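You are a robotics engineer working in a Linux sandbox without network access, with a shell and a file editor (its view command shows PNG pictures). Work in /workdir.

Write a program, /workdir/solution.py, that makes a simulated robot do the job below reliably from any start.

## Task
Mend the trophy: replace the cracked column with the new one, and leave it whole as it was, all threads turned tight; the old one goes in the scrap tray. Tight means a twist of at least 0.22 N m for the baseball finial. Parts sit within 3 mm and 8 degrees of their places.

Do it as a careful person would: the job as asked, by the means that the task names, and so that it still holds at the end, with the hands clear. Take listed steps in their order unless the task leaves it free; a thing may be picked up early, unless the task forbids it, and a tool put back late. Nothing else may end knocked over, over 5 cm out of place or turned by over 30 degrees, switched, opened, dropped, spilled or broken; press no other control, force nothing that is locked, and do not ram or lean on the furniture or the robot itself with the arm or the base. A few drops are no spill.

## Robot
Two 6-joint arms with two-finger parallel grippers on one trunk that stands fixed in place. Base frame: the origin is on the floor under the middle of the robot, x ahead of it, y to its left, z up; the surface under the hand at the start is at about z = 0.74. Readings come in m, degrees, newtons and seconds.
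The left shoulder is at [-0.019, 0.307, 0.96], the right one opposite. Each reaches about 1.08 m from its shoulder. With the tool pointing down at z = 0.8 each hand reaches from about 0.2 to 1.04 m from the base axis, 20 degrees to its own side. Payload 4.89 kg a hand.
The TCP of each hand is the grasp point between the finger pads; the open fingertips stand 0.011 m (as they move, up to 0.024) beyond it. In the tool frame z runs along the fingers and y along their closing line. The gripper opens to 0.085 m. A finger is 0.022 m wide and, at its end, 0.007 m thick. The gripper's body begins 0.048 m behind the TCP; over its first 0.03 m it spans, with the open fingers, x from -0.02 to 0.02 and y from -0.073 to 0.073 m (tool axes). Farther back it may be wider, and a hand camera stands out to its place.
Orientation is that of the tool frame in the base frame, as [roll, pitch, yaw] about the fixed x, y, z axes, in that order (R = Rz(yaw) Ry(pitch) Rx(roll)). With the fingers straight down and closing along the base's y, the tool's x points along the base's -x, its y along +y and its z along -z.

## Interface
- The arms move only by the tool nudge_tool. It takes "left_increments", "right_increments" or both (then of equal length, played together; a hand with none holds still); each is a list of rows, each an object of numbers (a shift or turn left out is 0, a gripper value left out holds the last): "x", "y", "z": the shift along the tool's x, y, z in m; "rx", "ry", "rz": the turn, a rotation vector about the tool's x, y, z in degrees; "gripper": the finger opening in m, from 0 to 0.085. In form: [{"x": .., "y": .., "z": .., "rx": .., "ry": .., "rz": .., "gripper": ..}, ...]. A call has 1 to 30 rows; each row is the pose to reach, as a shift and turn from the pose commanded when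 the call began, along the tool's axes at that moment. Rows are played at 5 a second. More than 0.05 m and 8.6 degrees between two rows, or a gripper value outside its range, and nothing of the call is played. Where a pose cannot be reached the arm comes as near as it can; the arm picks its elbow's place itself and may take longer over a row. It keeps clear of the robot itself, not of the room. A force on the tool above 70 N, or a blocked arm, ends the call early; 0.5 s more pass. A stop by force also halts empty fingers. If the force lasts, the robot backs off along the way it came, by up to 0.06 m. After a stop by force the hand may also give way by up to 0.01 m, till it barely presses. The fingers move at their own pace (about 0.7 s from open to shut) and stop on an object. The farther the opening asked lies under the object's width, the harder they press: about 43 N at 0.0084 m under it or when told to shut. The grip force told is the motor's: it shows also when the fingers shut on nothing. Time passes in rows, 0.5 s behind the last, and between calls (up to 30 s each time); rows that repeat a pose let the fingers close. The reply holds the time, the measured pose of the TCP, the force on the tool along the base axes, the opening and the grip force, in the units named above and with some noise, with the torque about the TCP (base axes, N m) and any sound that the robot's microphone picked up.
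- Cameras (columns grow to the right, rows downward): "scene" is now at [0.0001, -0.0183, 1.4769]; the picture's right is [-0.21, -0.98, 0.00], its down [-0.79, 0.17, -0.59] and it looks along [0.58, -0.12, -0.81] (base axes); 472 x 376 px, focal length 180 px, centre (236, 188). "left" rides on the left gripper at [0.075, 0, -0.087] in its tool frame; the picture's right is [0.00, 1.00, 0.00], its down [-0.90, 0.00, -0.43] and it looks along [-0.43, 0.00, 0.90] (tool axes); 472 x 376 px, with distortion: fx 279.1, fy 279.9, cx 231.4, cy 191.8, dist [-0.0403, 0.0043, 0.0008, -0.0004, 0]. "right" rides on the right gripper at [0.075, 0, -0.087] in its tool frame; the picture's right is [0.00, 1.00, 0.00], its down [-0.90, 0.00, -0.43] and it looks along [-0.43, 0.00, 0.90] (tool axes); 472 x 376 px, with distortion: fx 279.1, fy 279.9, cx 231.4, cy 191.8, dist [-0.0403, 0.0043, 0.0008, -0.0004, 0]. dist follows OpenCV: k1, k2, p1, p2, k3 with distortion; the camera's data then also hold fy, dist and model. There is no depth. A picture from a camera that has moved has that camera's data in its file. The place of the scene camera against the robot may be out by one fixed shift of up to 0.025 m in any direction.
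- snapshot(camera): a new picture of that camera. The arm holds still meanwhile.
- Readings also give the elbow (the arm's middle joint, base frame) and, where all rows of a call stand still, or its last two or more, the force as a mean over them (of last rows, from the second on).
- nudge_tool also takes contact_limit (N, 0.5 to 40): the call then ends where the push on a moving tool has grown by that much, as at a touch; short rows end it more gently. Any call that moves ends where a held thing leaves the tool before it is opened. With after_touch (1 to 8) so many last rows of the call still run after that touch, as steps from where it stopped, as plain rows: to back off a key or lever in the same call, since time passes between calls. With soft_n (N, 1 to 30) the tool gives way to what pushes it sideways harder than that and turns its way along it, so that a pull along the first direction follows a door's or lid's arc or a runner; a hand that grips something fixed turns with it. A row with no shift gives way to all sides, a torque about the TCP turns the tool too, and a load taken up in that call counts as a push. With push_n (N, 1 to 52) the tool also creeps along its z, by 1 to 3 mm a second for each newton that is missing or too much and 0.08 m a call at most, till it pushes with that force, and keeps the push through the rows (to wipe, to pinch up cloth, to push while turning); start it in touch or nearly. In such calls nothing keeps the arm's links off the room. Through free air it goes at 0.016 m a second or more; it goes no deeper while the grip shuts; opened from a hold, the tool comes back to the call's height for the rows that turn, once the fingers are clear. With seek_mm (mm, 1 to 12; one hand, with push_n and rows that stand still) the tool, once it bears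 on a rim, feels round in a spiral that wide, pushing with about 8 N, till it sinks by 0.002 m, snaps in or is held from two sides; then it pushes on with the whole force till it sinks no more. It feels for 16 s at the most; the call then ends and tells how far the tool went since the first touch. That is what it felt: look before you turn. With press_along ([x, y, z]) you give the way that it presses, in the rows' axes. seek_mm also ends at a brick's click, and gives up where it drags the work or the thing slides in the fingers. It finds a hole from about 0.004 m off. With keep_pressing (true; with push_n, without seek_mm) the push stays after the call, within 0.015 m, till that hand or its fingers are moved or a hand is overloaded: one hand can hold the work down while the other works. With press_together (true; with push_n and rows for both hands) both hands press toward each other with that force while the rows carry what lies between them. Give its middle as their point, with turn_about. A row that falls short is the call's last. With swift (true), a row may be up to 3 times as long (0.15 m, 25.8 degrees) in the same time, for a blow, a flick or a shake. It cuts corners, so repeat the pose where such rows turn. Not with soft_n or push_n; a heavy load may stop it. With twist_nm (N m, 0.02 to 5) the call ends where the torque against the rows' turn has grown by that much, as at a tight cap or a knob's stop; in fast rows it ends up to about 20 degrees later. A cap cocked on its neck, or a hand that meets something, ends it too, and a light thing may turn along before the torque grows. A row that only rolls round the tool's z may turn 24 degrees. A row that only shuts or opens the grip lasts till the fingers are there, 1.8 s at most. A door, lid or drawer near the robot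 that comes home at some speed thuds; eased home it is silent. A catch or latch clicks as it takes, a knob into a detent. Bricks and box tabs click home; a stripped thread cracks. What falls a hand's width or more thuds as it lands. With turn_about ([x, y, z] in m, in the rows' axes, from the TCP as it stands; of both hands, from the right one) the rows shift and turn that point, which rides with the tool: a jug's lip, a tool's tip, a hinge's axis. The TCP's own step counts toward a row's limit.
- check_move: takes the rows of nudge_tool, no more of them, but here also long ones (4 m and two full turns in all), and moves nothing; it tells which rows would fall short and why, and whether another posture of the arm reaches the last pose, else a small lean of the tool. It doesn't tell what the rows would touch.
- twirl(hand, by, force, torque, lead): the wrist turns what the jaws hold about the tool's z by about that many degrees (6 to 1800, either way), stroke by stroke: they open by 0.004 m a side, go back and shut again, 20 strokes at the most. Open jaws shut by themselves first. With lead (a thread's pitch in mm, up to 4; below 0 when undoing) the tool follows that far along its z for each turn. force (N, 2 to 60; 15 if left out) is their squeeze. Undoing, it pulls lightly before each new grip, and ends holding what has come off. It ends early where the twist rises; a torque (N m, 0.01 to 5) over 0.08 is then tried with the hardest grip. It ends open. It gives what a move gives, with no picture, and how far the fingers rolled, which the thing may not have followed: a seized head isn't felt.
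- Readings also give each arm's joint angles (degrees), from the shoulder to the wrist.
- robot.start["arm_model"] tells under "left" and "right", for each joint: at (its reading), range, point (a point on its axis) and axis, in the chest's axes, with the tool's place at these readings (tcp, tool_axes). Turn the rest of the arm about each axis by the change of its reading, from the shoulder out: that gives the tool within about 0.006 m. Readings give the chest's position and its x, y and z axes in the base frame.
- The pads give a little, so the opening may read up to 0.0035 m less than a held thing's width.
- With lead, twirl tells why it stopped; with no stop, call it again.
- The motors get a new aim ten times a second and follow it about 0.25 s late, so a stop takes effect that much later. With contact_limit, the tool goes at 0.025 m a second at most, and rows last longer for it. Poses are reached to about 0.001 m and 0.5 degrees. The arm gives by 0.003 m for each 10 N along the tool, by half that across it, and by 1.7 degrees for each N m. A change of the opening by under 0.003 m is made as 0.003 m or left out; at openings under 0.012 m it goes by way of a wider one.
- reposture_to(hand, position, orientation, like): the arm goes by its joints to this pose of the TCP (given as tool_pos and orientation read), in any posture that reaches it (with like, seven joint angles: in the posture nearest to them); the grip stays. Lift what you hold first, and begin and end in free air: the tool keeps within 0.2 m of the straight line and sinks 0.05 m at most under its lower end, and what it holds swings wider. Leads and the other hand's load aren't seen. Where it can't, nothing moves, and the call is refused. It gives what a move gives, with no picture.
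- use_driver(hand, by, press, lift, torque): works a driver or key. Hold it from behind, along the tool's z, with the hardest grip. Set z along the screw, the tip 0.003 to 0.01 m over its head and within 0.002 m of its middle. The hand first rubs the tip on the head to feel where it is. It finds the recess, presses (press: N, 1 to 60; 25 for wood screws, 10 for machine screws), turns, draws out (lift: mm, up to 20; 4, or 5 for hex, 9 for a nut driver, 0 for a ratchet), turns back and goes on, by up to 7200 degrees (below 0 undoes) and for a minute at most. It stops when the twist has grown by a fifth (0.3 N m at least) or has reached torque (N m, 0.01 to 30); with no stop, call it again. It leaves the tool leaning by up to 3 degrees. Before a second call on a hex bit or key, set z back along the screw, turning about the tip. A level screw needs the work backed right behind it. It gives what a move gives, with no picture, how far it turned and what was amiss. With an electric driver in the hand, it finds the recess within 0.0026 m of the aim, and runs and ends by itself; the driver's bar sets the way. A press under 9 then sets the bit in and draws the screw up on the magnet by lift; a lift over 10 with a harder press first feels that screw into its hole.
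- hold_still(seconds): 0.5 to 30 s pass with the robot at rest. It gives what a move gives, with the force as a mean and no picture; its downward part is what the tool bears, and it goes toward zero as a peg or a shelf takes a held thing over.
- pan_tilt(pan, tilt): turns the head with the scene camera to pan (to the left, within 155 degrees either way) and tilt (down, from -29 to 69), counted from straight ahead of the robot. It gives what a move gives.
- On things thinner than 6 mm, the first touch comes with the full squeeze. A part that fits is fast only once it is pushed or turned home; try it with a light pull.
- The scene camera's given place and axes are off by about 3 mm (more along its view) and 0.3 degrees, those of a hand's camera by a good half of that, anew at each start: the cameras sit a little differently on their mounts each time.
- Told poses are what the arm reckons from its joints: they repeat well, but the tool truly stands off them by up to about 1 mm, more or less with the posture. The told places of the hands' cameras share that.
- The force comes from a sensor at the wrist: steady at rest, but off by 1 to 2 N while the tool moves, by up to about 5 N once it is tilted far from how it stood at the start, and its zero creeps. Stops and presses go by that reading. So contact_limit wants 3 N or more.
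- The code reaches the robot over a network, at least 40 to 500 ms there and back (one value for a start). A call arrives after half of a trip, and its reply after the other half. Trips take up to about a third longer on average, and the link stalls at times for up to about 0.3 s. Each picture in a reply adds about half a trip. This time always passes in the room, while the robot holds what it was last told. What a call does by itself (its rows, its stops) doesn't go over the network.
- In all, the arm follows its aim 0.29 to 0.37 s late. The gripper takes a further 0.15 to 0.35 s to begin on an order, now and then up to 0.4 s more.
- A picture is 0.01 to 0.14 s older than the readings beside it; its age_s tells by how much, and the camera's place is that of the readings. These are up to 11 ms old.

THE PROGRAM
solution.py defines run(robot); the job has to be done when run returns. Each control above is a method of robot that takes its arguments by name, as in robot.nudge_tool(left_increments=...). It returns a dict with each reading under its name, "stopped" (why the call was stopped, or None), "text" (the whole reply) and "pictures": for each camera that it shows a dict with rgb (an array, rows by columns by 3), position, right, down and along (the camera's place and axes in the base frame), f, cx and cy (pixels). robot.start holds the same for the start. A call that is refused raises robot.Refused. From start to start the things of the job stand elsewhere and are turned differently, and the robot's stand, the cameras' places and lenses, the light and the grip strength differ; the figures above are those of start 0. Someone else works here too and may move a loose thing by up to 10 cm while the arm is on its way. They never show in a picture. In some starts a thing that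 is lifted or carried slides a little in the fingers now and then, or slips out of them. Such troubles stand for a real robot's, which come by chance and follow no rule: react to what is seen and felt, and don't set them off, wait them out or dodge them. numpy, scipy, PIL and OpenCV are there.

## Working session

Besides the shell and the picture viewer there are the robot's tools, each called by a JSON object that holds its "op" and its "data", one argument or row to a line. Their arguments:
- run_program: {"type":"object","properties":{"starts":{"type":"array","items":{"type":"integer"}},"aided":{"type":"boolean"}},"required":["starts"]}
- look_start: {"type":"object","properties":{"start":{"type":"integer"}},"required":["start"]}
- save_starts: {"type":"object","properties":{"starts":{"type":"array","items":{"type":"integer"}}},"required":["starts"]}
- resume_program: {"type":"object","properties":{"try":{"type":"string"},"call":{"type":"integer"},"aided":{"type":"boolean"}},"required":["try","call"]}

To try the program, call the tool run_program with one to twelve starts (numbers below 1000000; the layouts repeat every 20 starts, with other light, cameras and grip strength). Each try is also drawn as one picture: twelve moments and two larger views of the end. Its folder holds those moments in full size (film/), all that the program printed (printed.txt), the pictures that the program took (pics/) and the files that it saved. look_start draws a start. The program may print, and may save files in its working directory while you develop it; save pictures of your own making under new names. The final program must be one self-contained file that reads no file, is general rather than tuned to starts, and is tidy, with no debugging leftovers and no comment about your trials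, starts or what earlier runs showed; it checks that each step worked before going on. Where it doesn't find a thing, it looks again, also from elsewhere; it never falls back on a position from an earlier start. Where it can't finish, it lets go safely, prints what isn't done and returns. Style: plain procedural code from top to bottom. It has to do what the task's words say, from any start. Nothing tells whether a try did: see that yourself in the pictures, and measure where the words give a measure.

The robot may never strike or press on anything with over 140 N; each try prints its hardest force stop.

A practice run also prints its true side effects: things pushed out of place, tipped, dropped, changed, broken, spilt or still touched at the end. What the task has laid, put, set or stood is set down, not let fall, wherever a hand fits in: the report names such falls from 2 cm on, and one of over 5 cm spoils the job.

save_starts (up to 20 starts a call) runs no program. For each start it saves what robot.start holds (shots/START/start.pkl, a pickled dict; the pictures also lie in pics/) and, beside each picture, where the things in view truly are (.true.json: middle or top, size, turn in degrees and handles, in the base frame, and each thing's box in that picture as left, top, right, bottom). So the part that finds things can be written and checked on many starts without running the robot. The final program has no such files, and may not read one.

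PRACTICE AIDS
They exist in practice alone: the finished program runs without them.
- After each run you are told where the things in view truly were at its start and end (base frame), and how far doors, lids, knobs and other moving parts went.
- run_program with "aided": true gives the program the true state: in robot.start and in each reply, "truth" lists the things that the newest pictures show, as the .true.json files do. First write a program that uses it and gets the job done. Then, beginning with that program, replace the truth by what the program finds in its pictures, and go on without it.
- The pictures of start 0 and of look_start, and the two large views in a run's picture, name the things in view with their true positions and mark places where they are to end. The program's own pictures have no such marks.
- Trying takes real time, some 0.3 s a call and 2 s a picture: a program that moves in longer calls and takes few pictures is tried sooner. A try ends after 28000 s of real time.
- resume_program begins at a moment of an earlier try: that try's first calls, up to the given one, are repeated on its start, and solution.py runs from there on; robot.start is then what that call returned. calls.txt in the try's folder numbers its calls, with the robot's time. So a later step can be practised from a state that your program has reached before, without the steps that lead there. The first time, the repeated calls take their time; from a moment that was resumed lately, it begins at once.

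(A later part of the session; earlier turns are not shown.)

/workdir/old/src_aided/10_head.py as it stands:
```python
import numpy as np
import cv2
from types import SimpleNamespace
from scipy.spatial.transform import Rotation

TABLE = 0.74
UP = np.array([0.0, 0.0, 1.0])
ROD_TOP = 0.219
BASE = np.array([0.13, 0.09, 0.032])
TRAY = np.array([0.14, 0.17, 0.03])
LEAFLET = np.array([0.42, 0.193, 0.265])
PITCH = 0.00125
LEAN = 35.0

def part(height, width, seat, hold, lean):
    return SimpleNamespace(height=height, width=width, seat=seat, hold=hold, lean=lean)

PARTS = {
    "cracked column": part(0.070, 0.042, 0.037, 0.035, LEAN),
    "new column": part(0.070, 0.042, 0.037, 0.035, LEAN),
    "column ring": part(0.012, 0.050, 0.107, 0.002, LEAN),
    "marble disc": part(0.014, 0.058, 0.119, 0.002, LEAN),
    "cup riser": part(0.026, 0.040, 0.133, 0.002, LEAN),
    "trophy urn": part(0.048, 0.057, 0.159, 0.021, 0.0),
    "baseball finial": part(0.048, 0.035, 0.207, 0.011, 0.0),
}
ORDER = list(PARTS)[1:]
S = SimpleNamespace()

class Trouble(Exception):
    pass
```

View /workdir/my/a.png

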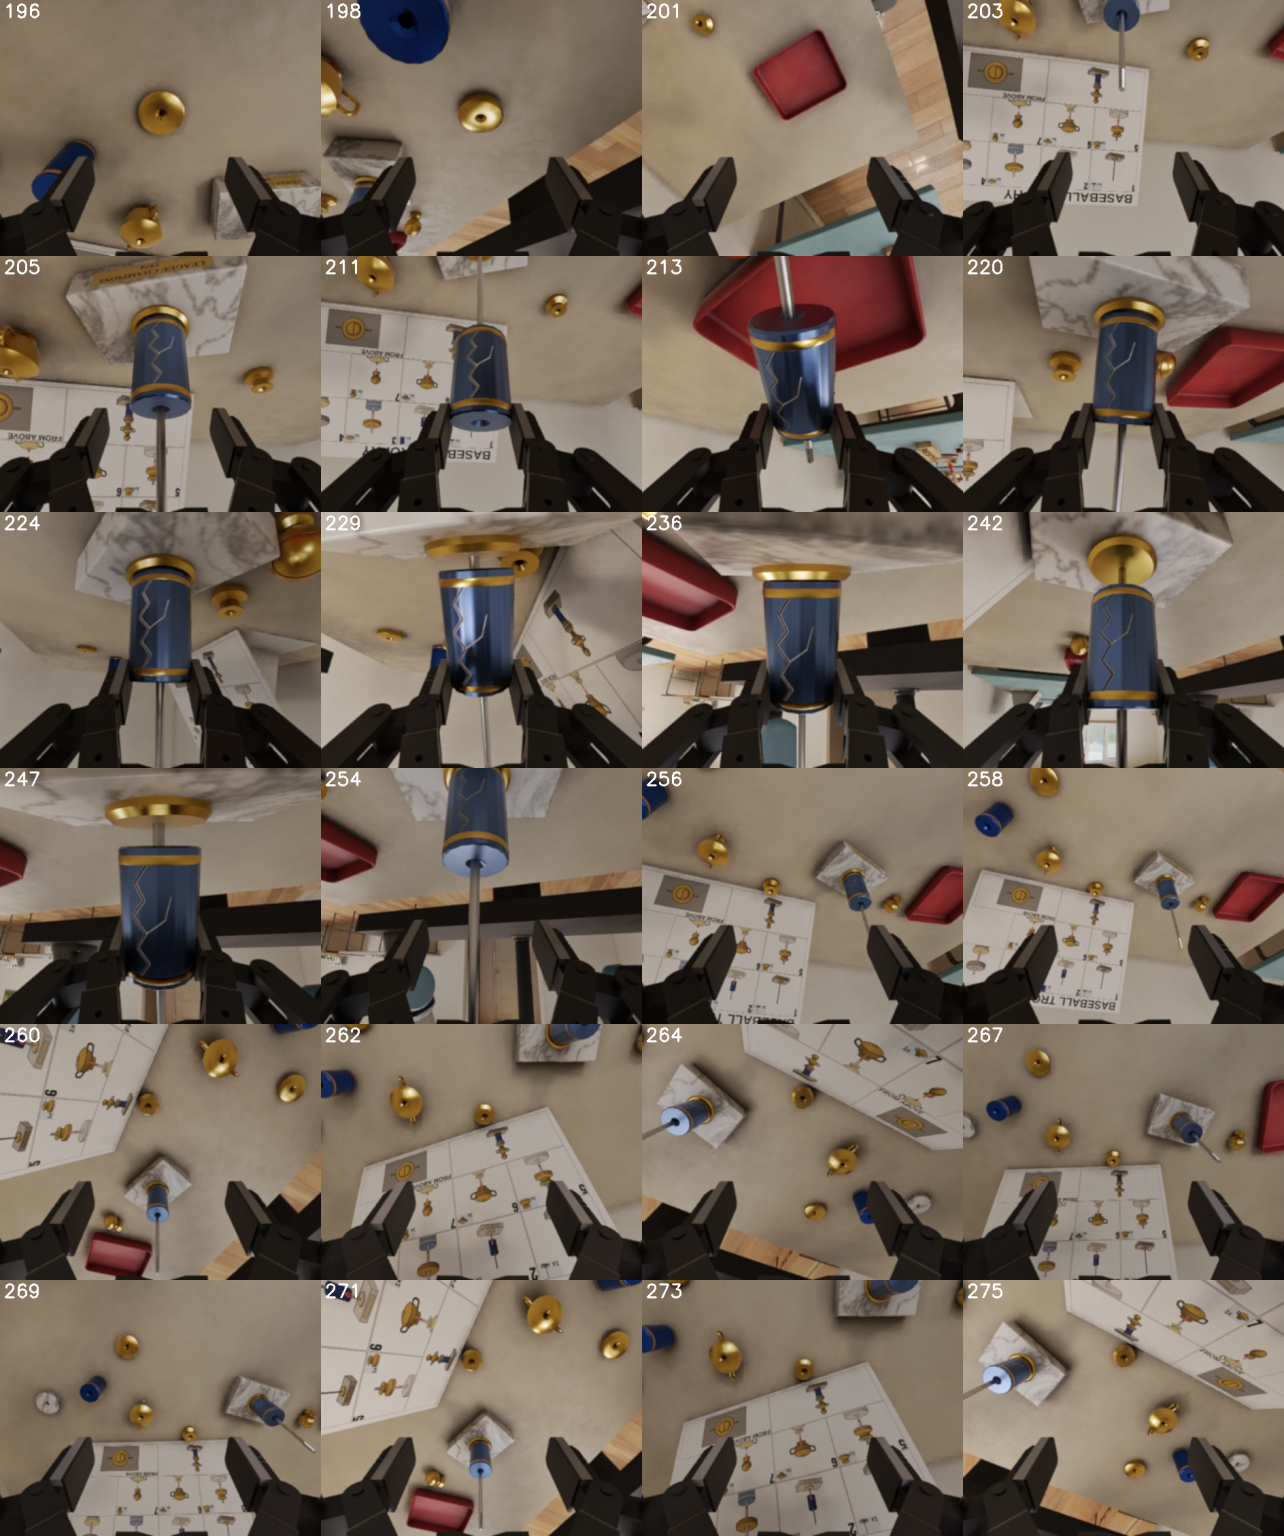

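```bash
cd /workdir; ls; cmp solution.py old/sol_028.py && echo same; wc -l src/*; cat src/60_job.py
```

```text
__pycache__
b.sh
ba.pkl
ba.py
build.sh
data.py
ed.py
explore1.py
explore2.py
explore3.py
explore4.py
explore5.py
fin.sh
gs.py
h1.py
h10.py
h11.py
h12.py
h13.py
h14.py
h15.py
h16.py
h17.py
h18.py
h19.py
h2.py
h3.py
h4.py
h5.py
h6.py
h7.py
h8.py
h9.py
kin0.py
lg.sh
lib0.py
lint.py
mk.sh
mock.py
mont.py
my
old
pics
q1.py
q2.py
q3.py
q4.py
q4old.py
q5.py
q5old.py
q6.py
q7.py
q8.py
runs
shapes0.py
shots
solution.py
src
start0
t1.py
t10.py
t11.py
t12.py
t13.py
t14.py
t15.py
t16.py
t17.py
t18.py
t19.py
t2.py
t20.py
t3.py
t4.py
t5.py
t6.py
t6r.py
t7.py
t8.py
t8r.sh
t9.py
t_kin.py
t_scene.py
tq.py
tr.sh
v2.py
v2old.py
vis0.py
vlib.py
x10.py
x11.py
x12.py
x6.py
x7.py
x8.py
x9.py
yw.py
same
  141 src/10_head.py
  152 src/20_kin.py
  185 src/30_move.py
  165 src/40_see.py
  172 src/45_fit.py
  212 src/50_find.py
  143 src/55_grip.py
  609 src/60_job.py
   36 src/90_dev.py
 1815 total


# ---------------------------------------------------------------- looking around

def look_at(spot, distances=(0.34,), anew=False):
    """A picture of a spot by the empty hand's camera, or from where the hand is if it cannot get there."""
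    pose = viewpoint(np.array(spot, float), distances, anew)
    if pose is not None:
        travel(pose, 0.085)
    return look()


def overviews(spot):
    """Pictures of a spot from two sides, and then of the whole table, going outward from there."""
    places = [S.table[:2] + place for place in product((-0.17, 0.08), (-0.42, -0.14, 0.14, 0.42))]
    places.sort(key=lambda place: np.linalg.norm(place - spot[:2]))
    for number, (x, y) in enumerate([spot[:2]] * 2 + places):
        yield look_at([x, y, TABLE], (0.36, 0.42), anew=number == 1)


def survey():
    """Parks the left arm, and finds the table and what stands on it with the head's camera."""
    position, axes = told_pose("left")
    shift = axes.T @ (np.array([0.40, 0.50, 1.20]) - position)
    count = int(np.ceil(np.linalg.norm(shift) / 0.045))
    S.reply = S.robot.nudge_tool(left_increments=[row(shift * (i + 1) / count) for i in range(count)])
    finders = {"table": find_table, "leaflet": find_leaflet, "tray": find_tray, "trophy": find_trophy}
    view = make_view(S.robot.start, "scene")
    for y, pan in ((-0.55, -12), (-0.6, 5), (0.1, -25), (-0.55, -12), (None, None)):
        for name in list(finders):
            setattr(S, name, finders[name](view))
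            if getattr(S, name) is not None:
                del finders[name]
        LOG("survey", S.table, S.leaflet, S.tray, S.trophy)
        if y is None or not finders:
            break
        travel(upright_pose([0.42, y, 1.22], 0))
        S.reply = S.robot.pan_tilt(pan=pan, tilt=52)
        view = look("scene")
    for name in set(finders) - {"leaflet"}:
        raise Trouble(f"the {name} was not found")
    make_view(S.robot.start, "right")
    rough = S.trophy.copy()
    locate_trophy()
    offset = np.append((S.trophy - rough)[:2], 0)  # by this much the head's camera is out
    for place in (S.table, S.leaflet, S.tray):
        if place is not None and np.linalg.norm(offset) < 0.04:
            place += offset


def locate_trophy():
    """Measures the trophy's place from above, and with it how the hand's camera is mounted. Gives a picture."""
    loose = list(S.loose.values())
    for view in overviews(S.trophy):
        results = []
        for radius in (0.04, 0.13):
            bodies = trophy_bodies()
            for share in (1, 0.25, 0.08):
                bodies, score = slide([view], bodies, loose, share * radius)
            results.append((score, bodies))
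        score, bodies = max(results, key=lambda result: result[0])
        LOG("locate", score)
        if score < 0.7:
            continue
        note_trophy(bodies)
        views, mounting = [view], S.mounting
        for height, roll in ((0.29, -110), (0.29, 25), (0.28, 160)):
            travel(upright_pose(seat("rod") + height * UP, roll), 0.085)
            views.append(look())
        for _ in range(3):
            turn_base(views, np.arange(-90, 90, 3.0))
            bodies, share = fit(views, trophy_bodies(), loose, [0.005, 0.005, 0, 0, 0, 0.05],
                                camera_leeway=[0.002] * 3 + [0.0007] * 3)
            note_trophy(bodies)
            LOG("calibrate", S.trophy, share, S.mounting * 1000)
            if share > 0.68:
                break
        if share > 0.55:
            return views[-1]
        S.mounting = mounting
    raise Trouble("the trophy was not found")


def locate_tray():
    for view in overviews(S.tray):
        place = find_tray(view)
        if place is not None:
            S.tray = place
            LOG("tray", place)
            return
    raise Trouble("the scrap tray was not found")


def inspect(name, spot):
    """Looks at a spot from two sides. Tells whether the part lies there, and notes how."""
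    views, spots = [], []
    for anew in (False, True):
        views.append(look_at(spot, (0.11, 0.16, 0.22, 0.3), anew))
        nearby = [patch for patch in patches(views[-1], name, spot) if np.linalg.norm(patch - spot) < 0.07]
        spot = nearby[0] if nearby else spot
        spots.append(spot)
    thing = identify(views, name, spots)
    if thing is not None:
        S.loose[name] = thing
    return thing is not None


def search(name):
    """Finds a part whose place is not known, beginning where it went missing."""
    tried = []
    ledges = [seat("cup") + side * 0.045 * flat(S.trophy[2]) + 0.045 * UP for side in (-1, 1)]
    for number, view in enumerate(overviews(S.spot)):
        for patch in patches(view, name, S.spot)[:3] + ledges * (number == 1 and S.mishaps > 0):
            if all(np.linalg.norm(patch - other) > 0.025 for other in tried):
                tried.append(patch)
                if inspect(name, patch):
                    return
    raise Trouble(f"the {name} was not found")


# ---------------------------------------------------------------- handling the parts

def over_rod():
    return seat("rod") + (ROD_TOP + 0.016) * UP


def check_trophy():
    view = look()
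    if not see_trophy(view):
        raise Trouble("the trophy is not as it was expected")
    return view


def grasp(thing, width):
    if not close_to(width):
        raise Trouble(f"the fingers missed the {thing.name}")
    note_grip(thing, *told_pose())


def set_down(spot):
    """Sets the held part down on the table or in the tray, as upright as the grip allows."""
    heading, name = placing(spot)[0], S.held.name
    travel(carry_poses(spot + 0.04 * UP, heading))
    view = look()
    height = 0.02 if see_held(view) and not S.in_doubt else 0.04
    if spot[2] > TABLE:
        around = spot + circle(0.04, 0, 24)
        around = around[shown(view, around, [in_hand(*view.tool)])]
        if (sample(view.maps["red"], project(view, around)) < 0.3).sum() > len(around) / 4:
            raise Trouble("the scrap tray is not below the hand")
    follow(leg(pose_of(*S.aim), nearest_turn(carry_poses(spot + height * UP, heading))))
    if feel(-(height + 0.006) * UP, 4, slack=0.009) > height:
        raise Trouble(f"something is in the way of the {name}")
    thing = in_hand(*told_pose())
    open_to(wide())
    shift_by(-APPROACH * S.aim[1][:, 2])
    thing = see_part(look(), body(name, [*middle(thing)[:2], spot[2]], turned(bearing(thing.axes[:, 0]))))
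    if thing is None:
        raise Trouble(f"the {name} does not stand where it was set down")
    S.loose[name] = thing


def nearest_turn(pose):
    heading = pose_of(*S.aim)[3]
    return np.r_[pose[:3], heading + wrap(pose[3] - heading), pose[4:]]


def check_loose(name):
    """Looks for a loose part where it was. Gives how far it is from there."""
    before = S.loose.pop(name)
    thing = see_part(look(), before)
    if thing is None:
        raise Trouble(f"the {name} is not where it was")
    S.loose[name] = thing
    twist = Rotation.from_matrix(before.axes.T @ thing.axes).magnitude()
    return middle(thing) - middle(before), np.degrees(twist)


def take_up(name):
    """Lifts a loose part. Tells whether it is held in the usual grip."""
    if beside(middle(S.loose[name]), S.tray, TRAY) < 0.05:
        locate_tray()
    for _ in range(4):
        plan = plan_grip(S.loose[name])
        if plan is None:
            gaps = {other: body_distance(middle(S.loose[name]), S.loose[other]) for other in S.loose if other != name}
            S.obstacle = min((other for other in gaps if gaps[other] < 0.1), key=gaps.get, default=None)
            del S.loose[name]  # it is looked for anew
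            raise Trouble(f"the fingers cannot get at the {name}")
        pose, width, opening, usual = plan
        way = -way_back(pose)
        travel(shifted(pose, -way), opening)
        moved, twist = check_loose(name)
        if np.linalg.norm(moved) < 0.008 and twist < 5:
            break
    else:
        raise Trouble(f"the {name} does not lie still")
    pose = shifted(pose, moved)
    trim(pose[:3] - way)
    shift_by(0.4 * way)
    left = feel(pose[:3] - told_pose()[0], 6)
    if np.linalg.norm(check_loose(name)[0]) > 0.005 or left > 0.004:
        raise Trouble(f"the fingers do not go round the {name}")
    trim(pose[:3])
    grasp(S.loose.pop(name), width)
    shift_by(0.04 * UP, 0.01)
    see_held(look())
    return usual


def fetch(name):
    """Takes up a loose part, upright and in the usual grip. One that lies otherwise is first stood up."""
    for _ in range(5):
        if take_up(name):
            return
        set_down(parking_place())
    raise Trouble(f"the {name} does not get upright")


def take_off(name):
    """Lifts the uppermost part off the rod."""
    rise = over_rod() - seat(name)
    thing = body(name, seat(name), turned(S.trophy[2]))
    opening = min(thing.shape.width + 0.026, 0.085)
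    if name == URN:
        travel(upright_pose(over_rod() + 0.04 * UP, wrist_roll()), opening)
        thing = with_handles([check_trophy()], thing, [])
    poses, cost = usual_grips(thing)
    best, cost = choose(poses, rise, opening, ["trophy"], cost)
    if cost >= UNFIT:
        raise Trouble(f"the hand cannot get at the {name}")
    if name == URN and flat(poses[best, 3]) @ thing.axes[:, 0] < 0:  # the side that suits the hand counts as the front
        S.trophy[2] += 180
        thing.axes = thing.axes @ turned(180)
    offset = poses[best, :3] - seat(name)
    travel(shifted(poses[best], rise), opening)
    check_trophy()
    trim(over_rod() + offset)
    shift_by(0.03 * UP - rise)
    check_trophy()
    trim(seat(name) + offset + 0.03 * UP)
    if feel(-0.03 * UP, 6) > 0.004:
        raise Trouble(f"something is in the fingers' way beside the {name}")
    trim(seat(name) + offset)
    grasp(body(name, seat(name), thing.axes), thing.shape.width)
    S.stack.pop()
    if feel(rise, 12) > 0.005:
        raise Trouble(f"the {name} does not come up the rod")
    view = look()
    see_trophy(view)
    see_held(view)


def bring_over_rod(heading):
    """Brings the held part upright over the rod's tip, by sight of both. heading is a function,
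    since the part may turn out to lie otherwise in the hand."""
    name = S.held.name
    travel(carry_poses(over_rod() + 0.02 * UP + 0.03 * flat(heading() + 90) - 0.03 * flat(heading()), heading()))
    if not see_held(check_trophy()):
        raise Trouble(f"the {name} cannot be made out in the fingers")
    for _ in range(3):
        pose = carry_poses(over_rod(), heading())
        if tilt(in_hand(*frame(pose))) > 1.5:
            raise Trouble(f"the {name} lies too crooked in the fingers")
        travel(pose)
        before = S.held
        see_held(look())
        if alike(S.held, before, 0.002, 2.0) and abs(wrap(heading() - pose[3])) < 3.5:
            return
    raise Trouble(f"the {name} does not stay put in the fingers")


def lower_onto_rod(depth):
    """Lowers the held part gently until the rod is some depth inside it. Where it lands on the rod's tip
    instead, tries all around that place."""
    foot, heading = S.held.foot, pose_of(*S.aim)[3]
    for miss in np.vstack([np.zeros(3), circle(0.0015, 0, 6), circle(0.003, 0, 8)]):
        S.held.foot = foot + miss @ S.aim[1]
        above = carry_poses(seat("rod") + (ROD_TOP + 0.004) * UP, heading)[:3]
        trim(above)
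        feel(-(depth + 0.009) * UP, 3, step=0.001)
        LOG("probe", miss * 1000, (in_hand(*told_pose()).foot - seat("rod") - ROD_TOP * UP) * 1000)
        if rod_inside() > depth:
            return
        shift_by((above[2] - told_pose()[0][2]) * UP)
    raise Trouble(f"the {S.held.name} does not go onto the rod")


def rod_inside():
    """How far the held part's underside is below the rod's tip."""
    return TABLE + ROD_TOP - in_hand(*told_pose()).foot[2]


def urn_heading():
    """The heading that has the held urn's handles along the base."""
    return S.trophy[2] - bearing(in_hand(*frame(carry_poses(over_rod(), 0.0))).axes[:, 0])


def put_on(name):
    """Slides the held part down the rod to its place."""
    turns = np.arange(0.0, 360.0, 180 if name == URN else 10)
    start = urn_heading if name == URN else float
    best, cost = choose(carry_poses(seat(name), start() + turns), over_rod() - seat(name), wide(), ["trophy"],
                        turns * (name == URN))
    if cost >= UNFIT:
        raise Trouble(f"the hand cannot bring the {name} to its place")
    bring_over_rod(lambda: start() + turns[best])
    lower_onto_rod(0.008)
    length = ROD_TOP - SHAPES[name].seat
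    feel((rod_inside() - length + 0.006) * UP, 10)
    if feel((rod_inside() - length - 0.005) * UP, 5, slack=0.0075, step=0.002) > 0.011:
        raise Trouble(f"the {name} does not go down the rod")
    open_to(wide())
    S.stack.append(name)
    shift_by(over_rod() - seat(name) + 0.01 * UP)


# ---------------------------------------------------------------- the finial's thread

def grip_finial(roll, low=False):
    """Takes the finial on the rod by its ball. Low, the fingertips also bear on the urn."""
    position = usual_grips(body(FINIAL, seat(FINIAL)))[0][0, :3]
    if told_pose()[0][2] < position[2] - 0.005:
        trim(position)
    if abs(roll - wrist_roll()) > 2:
        roll_by(roll - wrist_roll())
    if low:
        open_to(0.042)
        trim(position - 0.009 * UP)
        shift_by(-0.012 * UP, 0.002, contact_limit=8)
    else:
        trim(position)
    if not close_to(SHAPES[FINIAL].width):
        raise Trouble("the fingers missed the finial")


def let_go_finial():
    play([row((0, 0, -0.0003 * S.reply["right_force"][2]))])
    open_to(0.048)
    S.aim = told_pose()


def lower_over_finial(roll):
    travel(upright_pose(seat("rod") + 0.29 * UP, roll), 0.06)
    check_trophy()
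    position = usual_grips(body(FINIAL, seat(FINIAL)))[0][0, :3]
    trim(np.r_[position[:2], told_pose()[0][2]])
    if feel(position - told_pose()[0], 6) > 0.004:
        raise Trouble("something is in the fingers' way beside the finial")


def twists(angle, count, limit=np.inf, **options):
    """Turns in small steps, till the torque passes a limit at the latest. Gives the torque after each step."""
    torques = []
    while len(torques) < count and max(torques, default=0) < limit and abs(wrist_roll() + angle) < 168:
        roll_by(angle, **options)
        torques.append(abs(S.reply["right_wrist_torque"][2]))
    return torques


def loosen():
    """Breaks the tight finial loose, pressing the trophy to the table. A stubborn one would turn the whole
    trophy along, and is taken in the low grip, which presses harder."""
    for low in (False, True) * 4 + (False,):
        grip_finial(160, low)
        play([row((0, 0, 0.003 if low else 0.004))] * 2)
        torques = twists(-8, 5, np.inf if low else 0.25)
        LOG("loosen", low, torques)
        let_go_finial()
        if not low and len(torques) == 5 and np.mean(torques[-2:]) < 0.16:
            S.tight = False
            return
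    raise Trouble("the finial does not come loose")


def unscrew():
    """Undoes the finial and lifts it off. Until the thread is nearly out, the trophy is pressed to the table."""
    lower_over_finial(160)
    if S.tight:
        loosen()
    play([row()] * 3)
    weightless = S.reply["right_mean force"][2]
    for stroke in range(13):
        grip_finial(165)
        angle = 330 if stroke or S.unscrewed < THREAD - 0.002 else 5  # on the rod's very tip it may just lift off
        S.unscrewed = min(S.unscrewed + PITCH * angle / 360, THREAD)
        if S.unscrewed < THREAD - 0.002:
            play([row()] * 2, push_n=15)
            roll_by(-angle, push_n=15)
            let_go_finial()
            continue
        roll_by(-angle, -PITCH * angle / 360)
        for pulls in (1, 2, 3):
            play([row((0, 0, -0.0015))] * 3)
            if S.reply["right_mean force"][2] < weightless - 2.0:
                break
        else:
            note_grip(body(FINIAL, seat(FINIAL) + 0.0045 * UP), *told_pose())
            S.stack.pop()
            if feel(0.025 * UP, 6) > 0.005:
                raise Trouble("the finial does not come off the rod")
            see_trophy(look())
            return
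        play([row((0, 0, 0.0015 * pulls))])
        open_to(0.048)
    raise Trouble("the finial does not come off its thread")


def start_thread():
    """Sets the held finial on the rod and gives it a first turn about its own axis."""
    bring_over_rod(lambda: upright_pose(over_rod(), -160)[3])
    if abs(pose_of(*S.aim)[4]) > 8:
        raise Trouble("the finial lies too crooked in the fingers")
    lower_onto_rod(0.0023)
    foot = seat("rod") + (ROD_TOP - rod_inside()) * UP
    follow(carry_poses(foot, pose_of(*S.aim)[3] - np.arange(0, 321, 8.0)), push_n=5, twist_nm=0.25)
    LOG("finial turned", rod_inside())
    if rod_inside() < 0.003:
        raise Trouble("the finial does not take the thread")
    S.unscrewed = THREAD - PITCH
    let_go_finial()
    S.stack.append(FINIAL)
    shift_by(0.045 * UP)


def screw_home():
    """Screws the finial home, pressing the trophy to the table, until the torque is well over what is asked."""
    lower_over_finial(-165)
    for _ in range(14):
        grip_finial(-165)
        push, step, limit = (15, 12, 0.15) if S.unscrewed < 0.003 else (5, 23.5, 0.2)
        play([row()] * 2, push_n=push)
        stopped = roll_by(330, step=step, twist_nm=limit, push_n=push)
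        S.unscrewed = max(S.unscrewed - PITCH * (wrist_roll() + 165) / 360, 0.0)
        torques = twists(8, 5, push_n=15) if stopped else []
        LOG("torques", torques)
        let_go_finial()
        if len(torques) >= 4 and sorted(torques)[-2] > 0.3:
            S.tight = True
            open_to(0.085)
            shift_by(0.05 * UP)
            return
    raise Trouble("the finial does not get tight")


# ---------------------------------------------------------------- the job

def scrapped():
    thing = S.loose.get(OLD)
    return bool(thing) and beside(middle(thing), S.tray, TRAY) < -0.015 and underside(thing) < TABLE + 0.012


def lost_parts():
    return [name for name in [OLD] + WHOLE if name not in S.stack and name not in S.loose]


def clear_away(name):
    """Takes the uppermost part off the trophy and stands it on the table."""
    unscrew() if name == FINIAL else take_off(name)
    set_down(parking_place())


def move_aside(name):
    """Moves a loose part that lies in the way of another."""
    S.obstacle = None
    take_up(name)
    set_down(parking_place())


def scrap(name):
    """Stands the cracked column in the tray."""
    S.fallen = None
    locate_tray()
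    take_off(name) if name in S.stack else fetch(name)
    set_down(np.array([*S.tray[:2], TABLE + TRAY_FLOOR]))


def check_seated(name, slack):
    """Makes sure that a part sits in its place, and that the urn's handles lie along the base."""
    view = check_trophy()
    if not on_rod(view, name):
        raise Trouble(f"the {name} is not seen in its place")
    if URN in S.stack:
        urn = body(URN, seat(URN), turned(S.trophy[2]))
        if abs(wrap(bearing(with_handles([view], urn, others_than(view, [urn])).axes[:, 0]) - S.trophy[2])) > slack:
            S.unwanted = URN
            raise Trouble("the urn's handles do not lie along the base")


def mount(name):
    """Puts the next part on the trophy."""
    S.unwanted = S.fallen = None
    fetch(name)
    if name == FINIAL:
        start_thread()
    else:
        put_on(name)
        check_seated(name, 4.5)


def tighten(name):
    """Turns the finial tight, and makes sure that it has come down onto the urn."""
    screw_home()
    reckoned = S.unscrewed
    check_seated(name, 6.5)
    if S.unscrewed > (0.002 if reckoned > 0.002 else 0.0035):
        S.unwanted = name
        raise Trouble("the finial got tight before it was home")


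def back_off():
    """Gets the hand clear, and sets down what it holds."""
    position, axes = told_pose()
    S.aim = position, axes
    if not S.held and S.reply["right_gripper_width"] < 0.06:
        open_to(min(S.reply["right_gripper_width"] + 0.026, 0.085))
    if S.trophy is not None:
        lowest = in_hand(position, axes).foot if S.held else position - 0.04 * UP
        at_rod = np.linalg.norm(lowest[:2] - S.trophy[:2]) < 0.04
        rise = (over_rod()[2] if at_rod else TABLE + (0.04 if S.held else 0.1)) - lowest[2]
        if rise > 0.002 and feel(rise * UP, 8) > 0.01 and S.held and at_rod:
            S.stack.append(S.held.name)
            open_to(wide())
            feel(rise * UP, 8)
    if S.held:
        set_down(parking_place())


def regroup(name):
    """After a mishap with a part: gets clear, and finds out anew how the trophy stands."""
    back_off()
    view = look_at(seat("rod") + 0.1 * UP, (0.2, 0.24))
    S.stack += [lost for lost in lost_parts() if on_rod(view, lost)][:1]
    if not see_trophy(view):
        view = locate_trophy()
    if S.stack[-1:] == [name] and not on_rod(view, name):
        S.stack.pop()
    if S.fallen in S.stack and S.unwanted is None:  # it has slid down the rod, and is put on anew
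        S.unwanted = S.fallen
    S.in_doubt = None


def next_step():
    """The step that comes next as things stand, and the part that it is about."""
    if S.in_doubt:
        return regroup, S.in_doubt
    if lost_parts():
        return search, lost_parts()[0]
    if S.obstacle:
        return move_aside, S.obstacle
    if S.unwanted in S.stack and S.stack[-1] != OLD:
        return clear_away, S.stack[-1]
    if not scrapped() or S.fallen == OLD:
        return scrap, OLD
    if S.stack != WHOLE:
        return mount, WHOLE[len(S.stack)]
    if not S.tight:
        return tighten, FINIAL
    return None, None


def mend():
    """Does step after step until the job is done or one of them has failed too often."""
    failures = Counter()
    S.spot = S.trophy
    while True:
        step, name = next_step()
        if step is None:
            return
        LOG("STEP", step.__name__, name)
        try:
            step(name)
        except Trouble as trouble:
            print(f"Mishap: {trouble}.")
            LOG("TROUBLE", trouble)
            failures[step, name] += 1
            if failures[step, name] > (2 if step is search else 7):
                raise
            if step not in (regroup, search):
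                S.spot = told_pose()[0]
            S.blocked = S.blocked[-5:] + [pose_of(*told_pose())]
            S.in_doubt, S.mishaps = name, S.mishaps + 1


def run(robot):
    S.robot, S.reply = robot, robot.start
    S.arm, S.aim = measure_arm(robot.start), told_pose()
    position, axes = camera_of(robot.start["pictures"]["right"])
    S.camera = S.aim[1].T @ (position - S.aim[0]), S.aim[1].T @ axes
    S.mounting, S.table_tone, S.blocked, S.mishaps = np.zeros(6), {}, [], 0
    S.table = S.leaflet = S.tray = S.trophy = S.held = S.fallen = S.in_doubt = S.obstacle = None
    S.stack, S.loose, S.unwanted = [OLD] + WHOLE[1:], {}, OLD
    S.tight, S.unscrewed = True, 0.0

    try:
        survey()
        mend()
        print("The trophy is mended, and the cracked column is in the scrap tray.")
    except (Trouble, robot.Refused) as trouble:
        undone = ["scrapping the cracked column"] * (not scrapped())
        undone += [f"mounting the {name}" for name in WHOLE if name not in S.stack or OLD in S.stack]
        print(f"Stopped: {trouble}. Not done: {', '.join(undone + ['the last tightening and check'])}.")
    for _ in range(3):
        try:
            back_off()
            shift_by(max(TABLE + 0.38 - told_pose()[0][2], 0.001) * UP)
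            return
        except Trouble as trouble:
            print(f"The hand did not get clear: {trouble}.")
```

```bash
cd /workdir; cat src/10_head.py src/30_move.py
```

```text
"""Mends the trophy: takes it apart down to the cracked column, scraps that, and builds it up on the new one."""
from collections import Counter
from itertools import product
from types import SimpleNamespace

import cv2
import numpy as np
from scipy.spatial.transform import Rotation

TABLE = 0.74
UP = np.array([0.0, 0.0, 1.0])
ROD_TOP = 0.219
PITCH, THREAD = 0.00125, 0.008
BASE = np.array([0.13, 0.09, 0.032])
TOP = np.array([0.71, 1.28, 0.0])
TRAY = np.array([0.14, 0.17, 0.03])
TRAY_FLOOR = 0.004
LEAFLET = np.array([0.42, 0.193, 0.265])
LEANS = (-65.0, 45.0)  # how far the hand can lean near the table
APPROACH = 0.08
UNFIT = 1e5  # the cost of a pose that cannot be used

OLD, NEW, RING, DISC, RISER, URN, FINIAL = (
    "cracked column", "new column", "column ring", "marble disc", "cup riser", "urn", "finial")
WHOLE = [NEW, RING, DISC, RISER, URN, FINIAL]

# What is known of the robot and the table as the job goes on.
S = SimpleNamespace()


class Trouble(Exception):
    """A step did not work."""


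# ---------------------------------------------------------------- the parts

def wrap(angle, period=360.0):
    return (angle + period / 2) % period - period / 2


def flat(heading):
    a = np.radians(heading)
    return np.stack([np.cos(a), np.sin(a), 0 * a], -1)


def unit(v):
    return v / np.maximum(np.linalg.norm(v, axis=-1, keepdims=True), 1e-9)


def turned(yaw):
    return np.column_stack([flat(yaw), flat(yaw + 90), UP])


def bearing(v):
    return np.degrees(np.arctan2(v[..., 1], v[..., 0]))


def circle(radius, height, count=10):
    return radius * flat(np.arange(count) * 360.0 / count) + height * UP


def rectangle(length, width, height, count=5):
    t = np.linspace(-1, 1, count)
    sides = [(t, 0 * t + s) for s in (-1, 1)] + [(0 * t + s, t) for s in (-1, 1)]
    return np.vstack([np.stack([u * length / 2, v * width / 2, 0 * t + height], -1) for u, v in sides])


def lathe(colour, outline, seat=0, waist=0, hold=0, lean=0.0):
    """A round solid from its outline (radius, height), going up from the foot; lengths are given in mm.
    seat is the height of its foot in the trophy, waist the height at which it is widest. In the usual
    grip the fingers lean by lean and their lowest corner is at the height hold."""
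    outline = np.array(outline, float) / 1000
    outline = np.vstack([[0, outline[0, 1]], outline, [0, outline[-1, 1]]])
    step = np.diff(outline, axis=0)
    normal = unit(step[:, ::-1] * [1, -1])
    bend = np.degrees(np.arccos(np.clip((normal[1:] * normal[:-1]).sum(1), -1, 1)))
    rings, walls = [], []
    for i, (radius, height) in enumerate(outline[1:-1]):
        count = max(int(radius / 0.0004), 16)
        drawn = not 0.5 < bend[i] < 40  # sharp corners show as lines, and so do bands on a straight wall
        rings += [(radius, height, *normal[i], *normal[i + 1], drawn, 360.0 * k / count) for k in range(count)]
    for start, along, out in zip(outline, step, normal):
        count = int(np.linalg.norm(along) / 0.0025 + 0.7) if abs(out[0]) > 0.05 else 0
        walls += [(*(start + along * (k + 0.5) / count), *out, side) for k in range(count) for side in (-1, 1)]
    heights = np.linspace(outline[0, 1], outline[-1, 1], 100)
    radii = np.interp(np.clip(heights, heights[0] + 1e-6, heights[-1] - 1e-6), outline[:, 1], outline[:, 0])
    return SimpleNamespace(
        colour=colour, outline=outline, rings=np.array(rings).T, walls=np.array(walls).T, heights=heights,
        radii=radii, height=heights[-1], width=2 * radii.max(), two_faced=np.abs(radii - radii[::-1]).max() < 0.001,
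        seat=seat / 1000, waist=waist / 1000, hold=hold / 1000, lean=lean)


COLUMN = [(6.4, 0), (20, 0), (20.9, 1), (20.9, 3.9), (20.9, 8.1), (20.9, 61.9), (20.9, 66.1), (20.9, 69), (20, 70),
          (6.4, 70)]
BALL = [(17.75 * np.sin(a), 30.4 - 17.75 * np.cos(a)) for a in np.radians(np.linspace(28, 172, 12))]
SHAPES = {
    OLD: lathe("dark", COLUMN, seat=37, waist=35, hold=35, lean=35.0),
    NEW: lathe("blue", COLUMN, seat=37, waist=35, hold=35, lean=35.0),
    RING: lathe("gold", [(6.4, 0), (22, 0), (24.65, 2), (24.65, 10), (22, 12), (6.4, 12)],
                seat=107, waist=6, lean=27.0),
    DISC: lathe("white", [(6.4, 0), (27.3, 0), (28.9, 1.5), (28.9, 12.5), (27.3, 14), (6.4, 14)],
                seat=119, waist=7, lean=27.0),
    RISER: lathe("gold", [(6.4, 0), (19.8, 0), (19.8, 9), (10.8, 14), (10.8, 22.5), (14.9, 24), (14.9, 26), (6.4, 26)],
                 seat=133, waist=6, lean=27.0),
    URN: lathe("gold", [(6.4, 0), (15, 0), (14.5, 2), (12, 5.5), (18.5, 11), (24.7, 21), (28.3, 38), (20, 43.6),
                        (12, 47.2), (9, 48), (6.4, 48)], seat=159, waist=36, hold=21),
    FINIAL: lathe("gold", [(3, 0), (12.9, 0), (12.9, 8.7), (8.2, 12.3)] + BALL, seat=207, waist=30.4, hold=11),
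    "cup": lathe("gold", [(25.9, 32), (25.9, 34), (22.5, 37)]),
    "rod": lathe(None, [(2.9, 37), (2.9, 196), (2.9, 217.6), (1.9, 218.6)]),
}
# Points along the middle of the urn's two handles.
HANDLES = np.array([(side * r, 0, z) for side in (-1, 1) for r, z in
                    [(31, 34.5), (36, 35), (41, 33), (43, 29), (42.5, 24), (39, 19), (33, 15.5), (27, 14)]]) / 1000


def body(name, foot, axes=np.eye(3)):
    """A part somewhere: the middle of its underside, and its axes. The marble base has no round shape."""
    return SimpleNamespace(name=name, shape=SHAPES.get(name), foot=np.array(foot, float), axes=axes)


def middle(thing):
    return thing.foot + thing.axes[:, 2] * thing.shape.height / 2


def tilt(thing):
    return np.degrees(np.arctan2(np.hypot(*thing.axes[:2, 2]), thing.axes[2, 2]))


def underside(thing):
    """The height of a part's lowest point."""
    radii, heights = thing.shape.outline.T
    return thing.foot[2] + (heights * thing.axes[2, 2] - radii * np.hypot(*thing.axes[:2, 2])).min()


def seat(name):
    return np.array([*S.trophy[:2], TABLE + SHAPES[name].seat + S.unscrewed * (name == FINIAL)])


def trophy_bodies():
    axes = turned(S.trophy[2])
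    return [body("base", seat("rod"), axes)] + [body(name, seat(name), axes) for name in ["cup", "rod"] + S.stack]


# ---------------------------------------------------------------- moving

def told_pose(hand="right"):
    turn = Rotation.from_euler("xyz", S.reply[hand + "_orientation"], degrees=True)
    return np.array(S.reply[hand + "_tool_pos"], float), turn.as_matrix()


def wrist_roll():
    return S.reply["right_joint angles"][6]


def row(shift=(0, 0, 0), turn=(0, 0, 0), opening=None):
    values = dict(zip(("x", "y", "z", "rx", "ry", "rz"), map(float, [*shift, *turn])))
    if opening is not None:
        values["gripper"] = float(opening)
    return values


def play(rows, **options):
    """Plays rows with the right hand, keeps track of its commanded pose and notices a part that has
    slipped out. Gives the stop, if any."""
    position, axes = S.aim
    try:
        S.reply = S.robot.nudge_tool(right_increments=rows, **options)
    except S.robot.Refused as refusal:
        raise Trouble(f"a move was refused ({refusal})")
    shift = axes @ [rows[-1][k] for k in ("x", "y", "z")]
    turn = Rotation.from_rotvec([rows[-1][k] for k in ("rx", "ry", "rz")], degrees=True)
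    told, told_axes = told_pose()
    short = "out of reach" in S.reply["text"]
    if short:
        S.aim = told, told_axes
    elif not S.reply["stopped"]:
        S.aim = position + shift, axes @ turn.as_matrix()
    elif turn.magnitude() < 1e-3 and np.linalg.norm(np.cross(told - position, unit(shift))) < 0.002:
        S.aim = position + unit(shift) * ((told - position) @ unit(shift)), axes
    else:
        S.aim = told, told_axes
    LOG_PLAY(rows, options)
    if S.held and S.reply["right_gripper_width"] < S.grip_width - 0.007:
        S.fallen, S.held = S.held.name, None
        raise Trouble(f"the {S.fallen} slipped out of the fingers")
    if short:
        raise Trouble("the arm fell short of a pose")
    return S.reply["stopped"]


def follow(poses, opening=None, **options):
    """Goes through poses, one a row."""
    for first in range(0, len(poses), 30):
        position, axes = S.aim
        rows = [row(axes.T @ (p - position), Rotation.from_matrix(axes.T @ a).as_rotvec(degrees=True), opening)
                for p, a in zip(*frame(poses[first:first + 30]))]
        if play(rows, **options):
            return S.reply["stopped"]
    return None


def shift_by(shift, step=0.02, **options):
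    """A straight move along the base's axes."""
    local = S.aim[1].T @ shift
    count = int(np.clip(np.ceil(np.linalg.norm(local) / step), 1, 30))
    return play([row(local * (i + 1) / count) for i in range(count)], **options)


def feel(shift, limit, slack=0.001, step=0.004):
    """A straight move that ends where the hand meets something. Gives the length of the way left."""
    way, goal, left = unit(shift), told_pose()[0] + shift, np.linalg.norm(shift)
    for _ in range(8):
        stopped = shift_by(left * way, step, contact_limit=limit)
        before, left = left, (goal - told_pose()[0]) @ way
        if not stopped or left < slack or left > before - 0.001:
            break
    return left


def roll_by(angle, sink=0.0, step=23.5, **options):
    count = int(np.ceil(abs(angle) / step))
    return play([row((0, 0, sink * (i + 1) / count), (0, 0, angle * (i + 1) / count)) for i in range(count)], **options)


def take_reading():
    """Lets the measured pose correct the reckoning of the commanded one, which drifts."""
    told, told_axes = told_pose()
    drift = Rotation.from_matrix(S.aim[1].T @ told_axes).as_rotvec()
    S.aim = S.aim[0] + 0.4 * (told - S.aim[0]), S.aim[1] @ Rotation.from_rotvec(0.4 * drift).as_matrix()


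def trim(position):
    """A short, exact move to a position."""
    take_reading()
    if np.linalg.norm(position - S.aim[0]) > 0.0004:
        shift_by(position - S.aim[0], 0.01)


def close_to(width):
    """Shuts the fingers on something of a known width; tells whether it is there."""
    play([row(opening=width - 0.012)] * 2)
    S.grip_width = S.reply["right_gripper_width"]
    return abs(S.grip_width - width + 0.002) < 0.005


def open_to(opening):
    S.held = None
    play([row(opening=opening)])


def leg(a, b):
    """Poses from a to b, in steps that fit a row. A load is carried slowly."""
    level, upright = (0.015, 0.03) if S.held else (0.045, 0.045)
    count = np.ceil(max(np.linalg.norm((b - a)[:3] / [level, level, upright]),
                        np.linalg.norm((b - a)[3:]) * (1 + max(abs(a[5]), abs(b[5])) / 100) / 8, 1e-6))
    return a + np.outer(np.arange(1, count + 1) / count, b - a)


def route(goal, opening):
    """The best clear way to a pose: the quickest, and with a load also low and well over the table."""
    here, goal, loaded = pose_of(*S.aim), np.array(goal, float), bool(S.held)
    rolls, swings = arm_at(np.array([here, goal]))[1], bearing(np.array([here, goal])[:, :3] - S.arm.base)
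    turn = swings[1] - swings[0] - rolls[1] + rolls[0]
    goal[3] = here[3] + turn + wrap(goal[3] - here[3] - turn)  # the way round that the wrist allows
    aside = flat(bearing(goal - here) + 90)
    outward = flat(bearing((here + goal)[:3] / 2 - S.arm.base))
    paths = [leg(here, goal)]
    for rise, share, bulge in product((0, 0.04, 0.08, 0.14, 0.2, 0.26, 0.34, 0.42), (0, 0.25, 0.5, 0.75, 1),
                                      (0 * aside, 0.11 * aside, -0.11 * aside, 0.17 * outward)):
        first, second = np.maximum([here[2], goal[2]], min(here[2], goal[2]) + rise)
        between = here + share * (goal - here) + np.r_[bulge, 0, 0, 0]
        corners = [here] + [np.r_[p[:2], z, p[3:]] for p, z in
                            ((here, first), (between, first), (between, second), (goal, second), (goal, goal[2]))]
        legs = [leg(a, b) for a, b in zip(corners, corners[1:]) if np.abs(b - a).max() > 1e-6] or paths[:1]
        if max(first, second) < 1.32:
            paths.append(np.vstack([np.vstack([poses, poses[-1:]]) for poses in legs])[:-1])
    def effort(path):
        risk = path[:, 2] - TABLE + 2 * np.maximum(0.12 - inland(path[:, :3]), 0) if loaded else 0
        return (1 + 20 * risk + 20 * near_mishap(path)).sum()
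    paths.sort(key=effort)
    ends = clearance(np.array([here, goal]), opening, loaded=loaded) - 0.002
    best, least = None, np.inf
    for path in paths:
        room, roll, _ = arm_at(path)
        gone, left = [np.linalg.norm(path[:, :3] - end[:3], axis=1) for end in (here, goal)]
        wanted = np.minimum(0.03, np.minimum(ends[0] + 0.2 * gone, ends[1] + 0.2 * left))
        lack = max((wanted - clearance(path, opening, loaded=loaded)).max(), -0.012 - room.min(), 0)
        lack += (np.abs(np.diff(roll)) > 90).any()
        if lack < least - 0.002:
            best, least = path, lack
        if least < 0.002:
            break
    LOG("route", len(best), least)
    if least > 0.03:
        S.blocked.append(goal)
        raise Trouble("the arm has no clear way")
    return best


def travel(goal, opening=None):
    """Goes to a pose through free air."""
    if follow(route(goal, max(opening or 0, S.reply["right_gripper_width"])), opening):
        raise Trouble(f"the arm was stopped on its way ({S.reply['stopped']})")
    take_reading()


def shifted(poses, shift):
    return np.concatenate([poses[..., :3] + shift, poses[..., 3:]], -1)


def upright_pose(position, roll):
    """The pose with the fingers straight down and the wrist at a given roll."""
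    return np.r_[position, arm_at(np.r_[position, 0, 0, 0])[1] - roll, 0, 0]


def choose(poses, ways, opening, ignore=(), cost=0.0):
    """Which of some poses is the best to reach, each coming from a step along its way, and at what cost."""
    paths = np.array([shifted(poses, share * ways) for share in np.linspace(0, 1, 4)])
    room, roll, _ = arm_at(paths)
    room, roll = room.min(0), roll[0]
    gap = clearance(paths, opening, ("table", *ignore)).min(0)
    cost = (cost + 3000 * np.maximum(0.04 - gap, 0) + 30000 * np.maximum(0.01 - gap, 0)
            + 1000 * np.maximum(0.03 - room, 0) + 1e5 * np.maximum(-room, 0) + 0.1 * np.abs(roll)
            + 0.1 * np.abs(roll - wrist_roll()) + 400 * near_mishap(paths).max(0)
            + UNFIT * ((gap < 0.0005) | (room < -0.01) | (np.abs(roll) > 168)))
    return cost.argmin(), cost.min()
```

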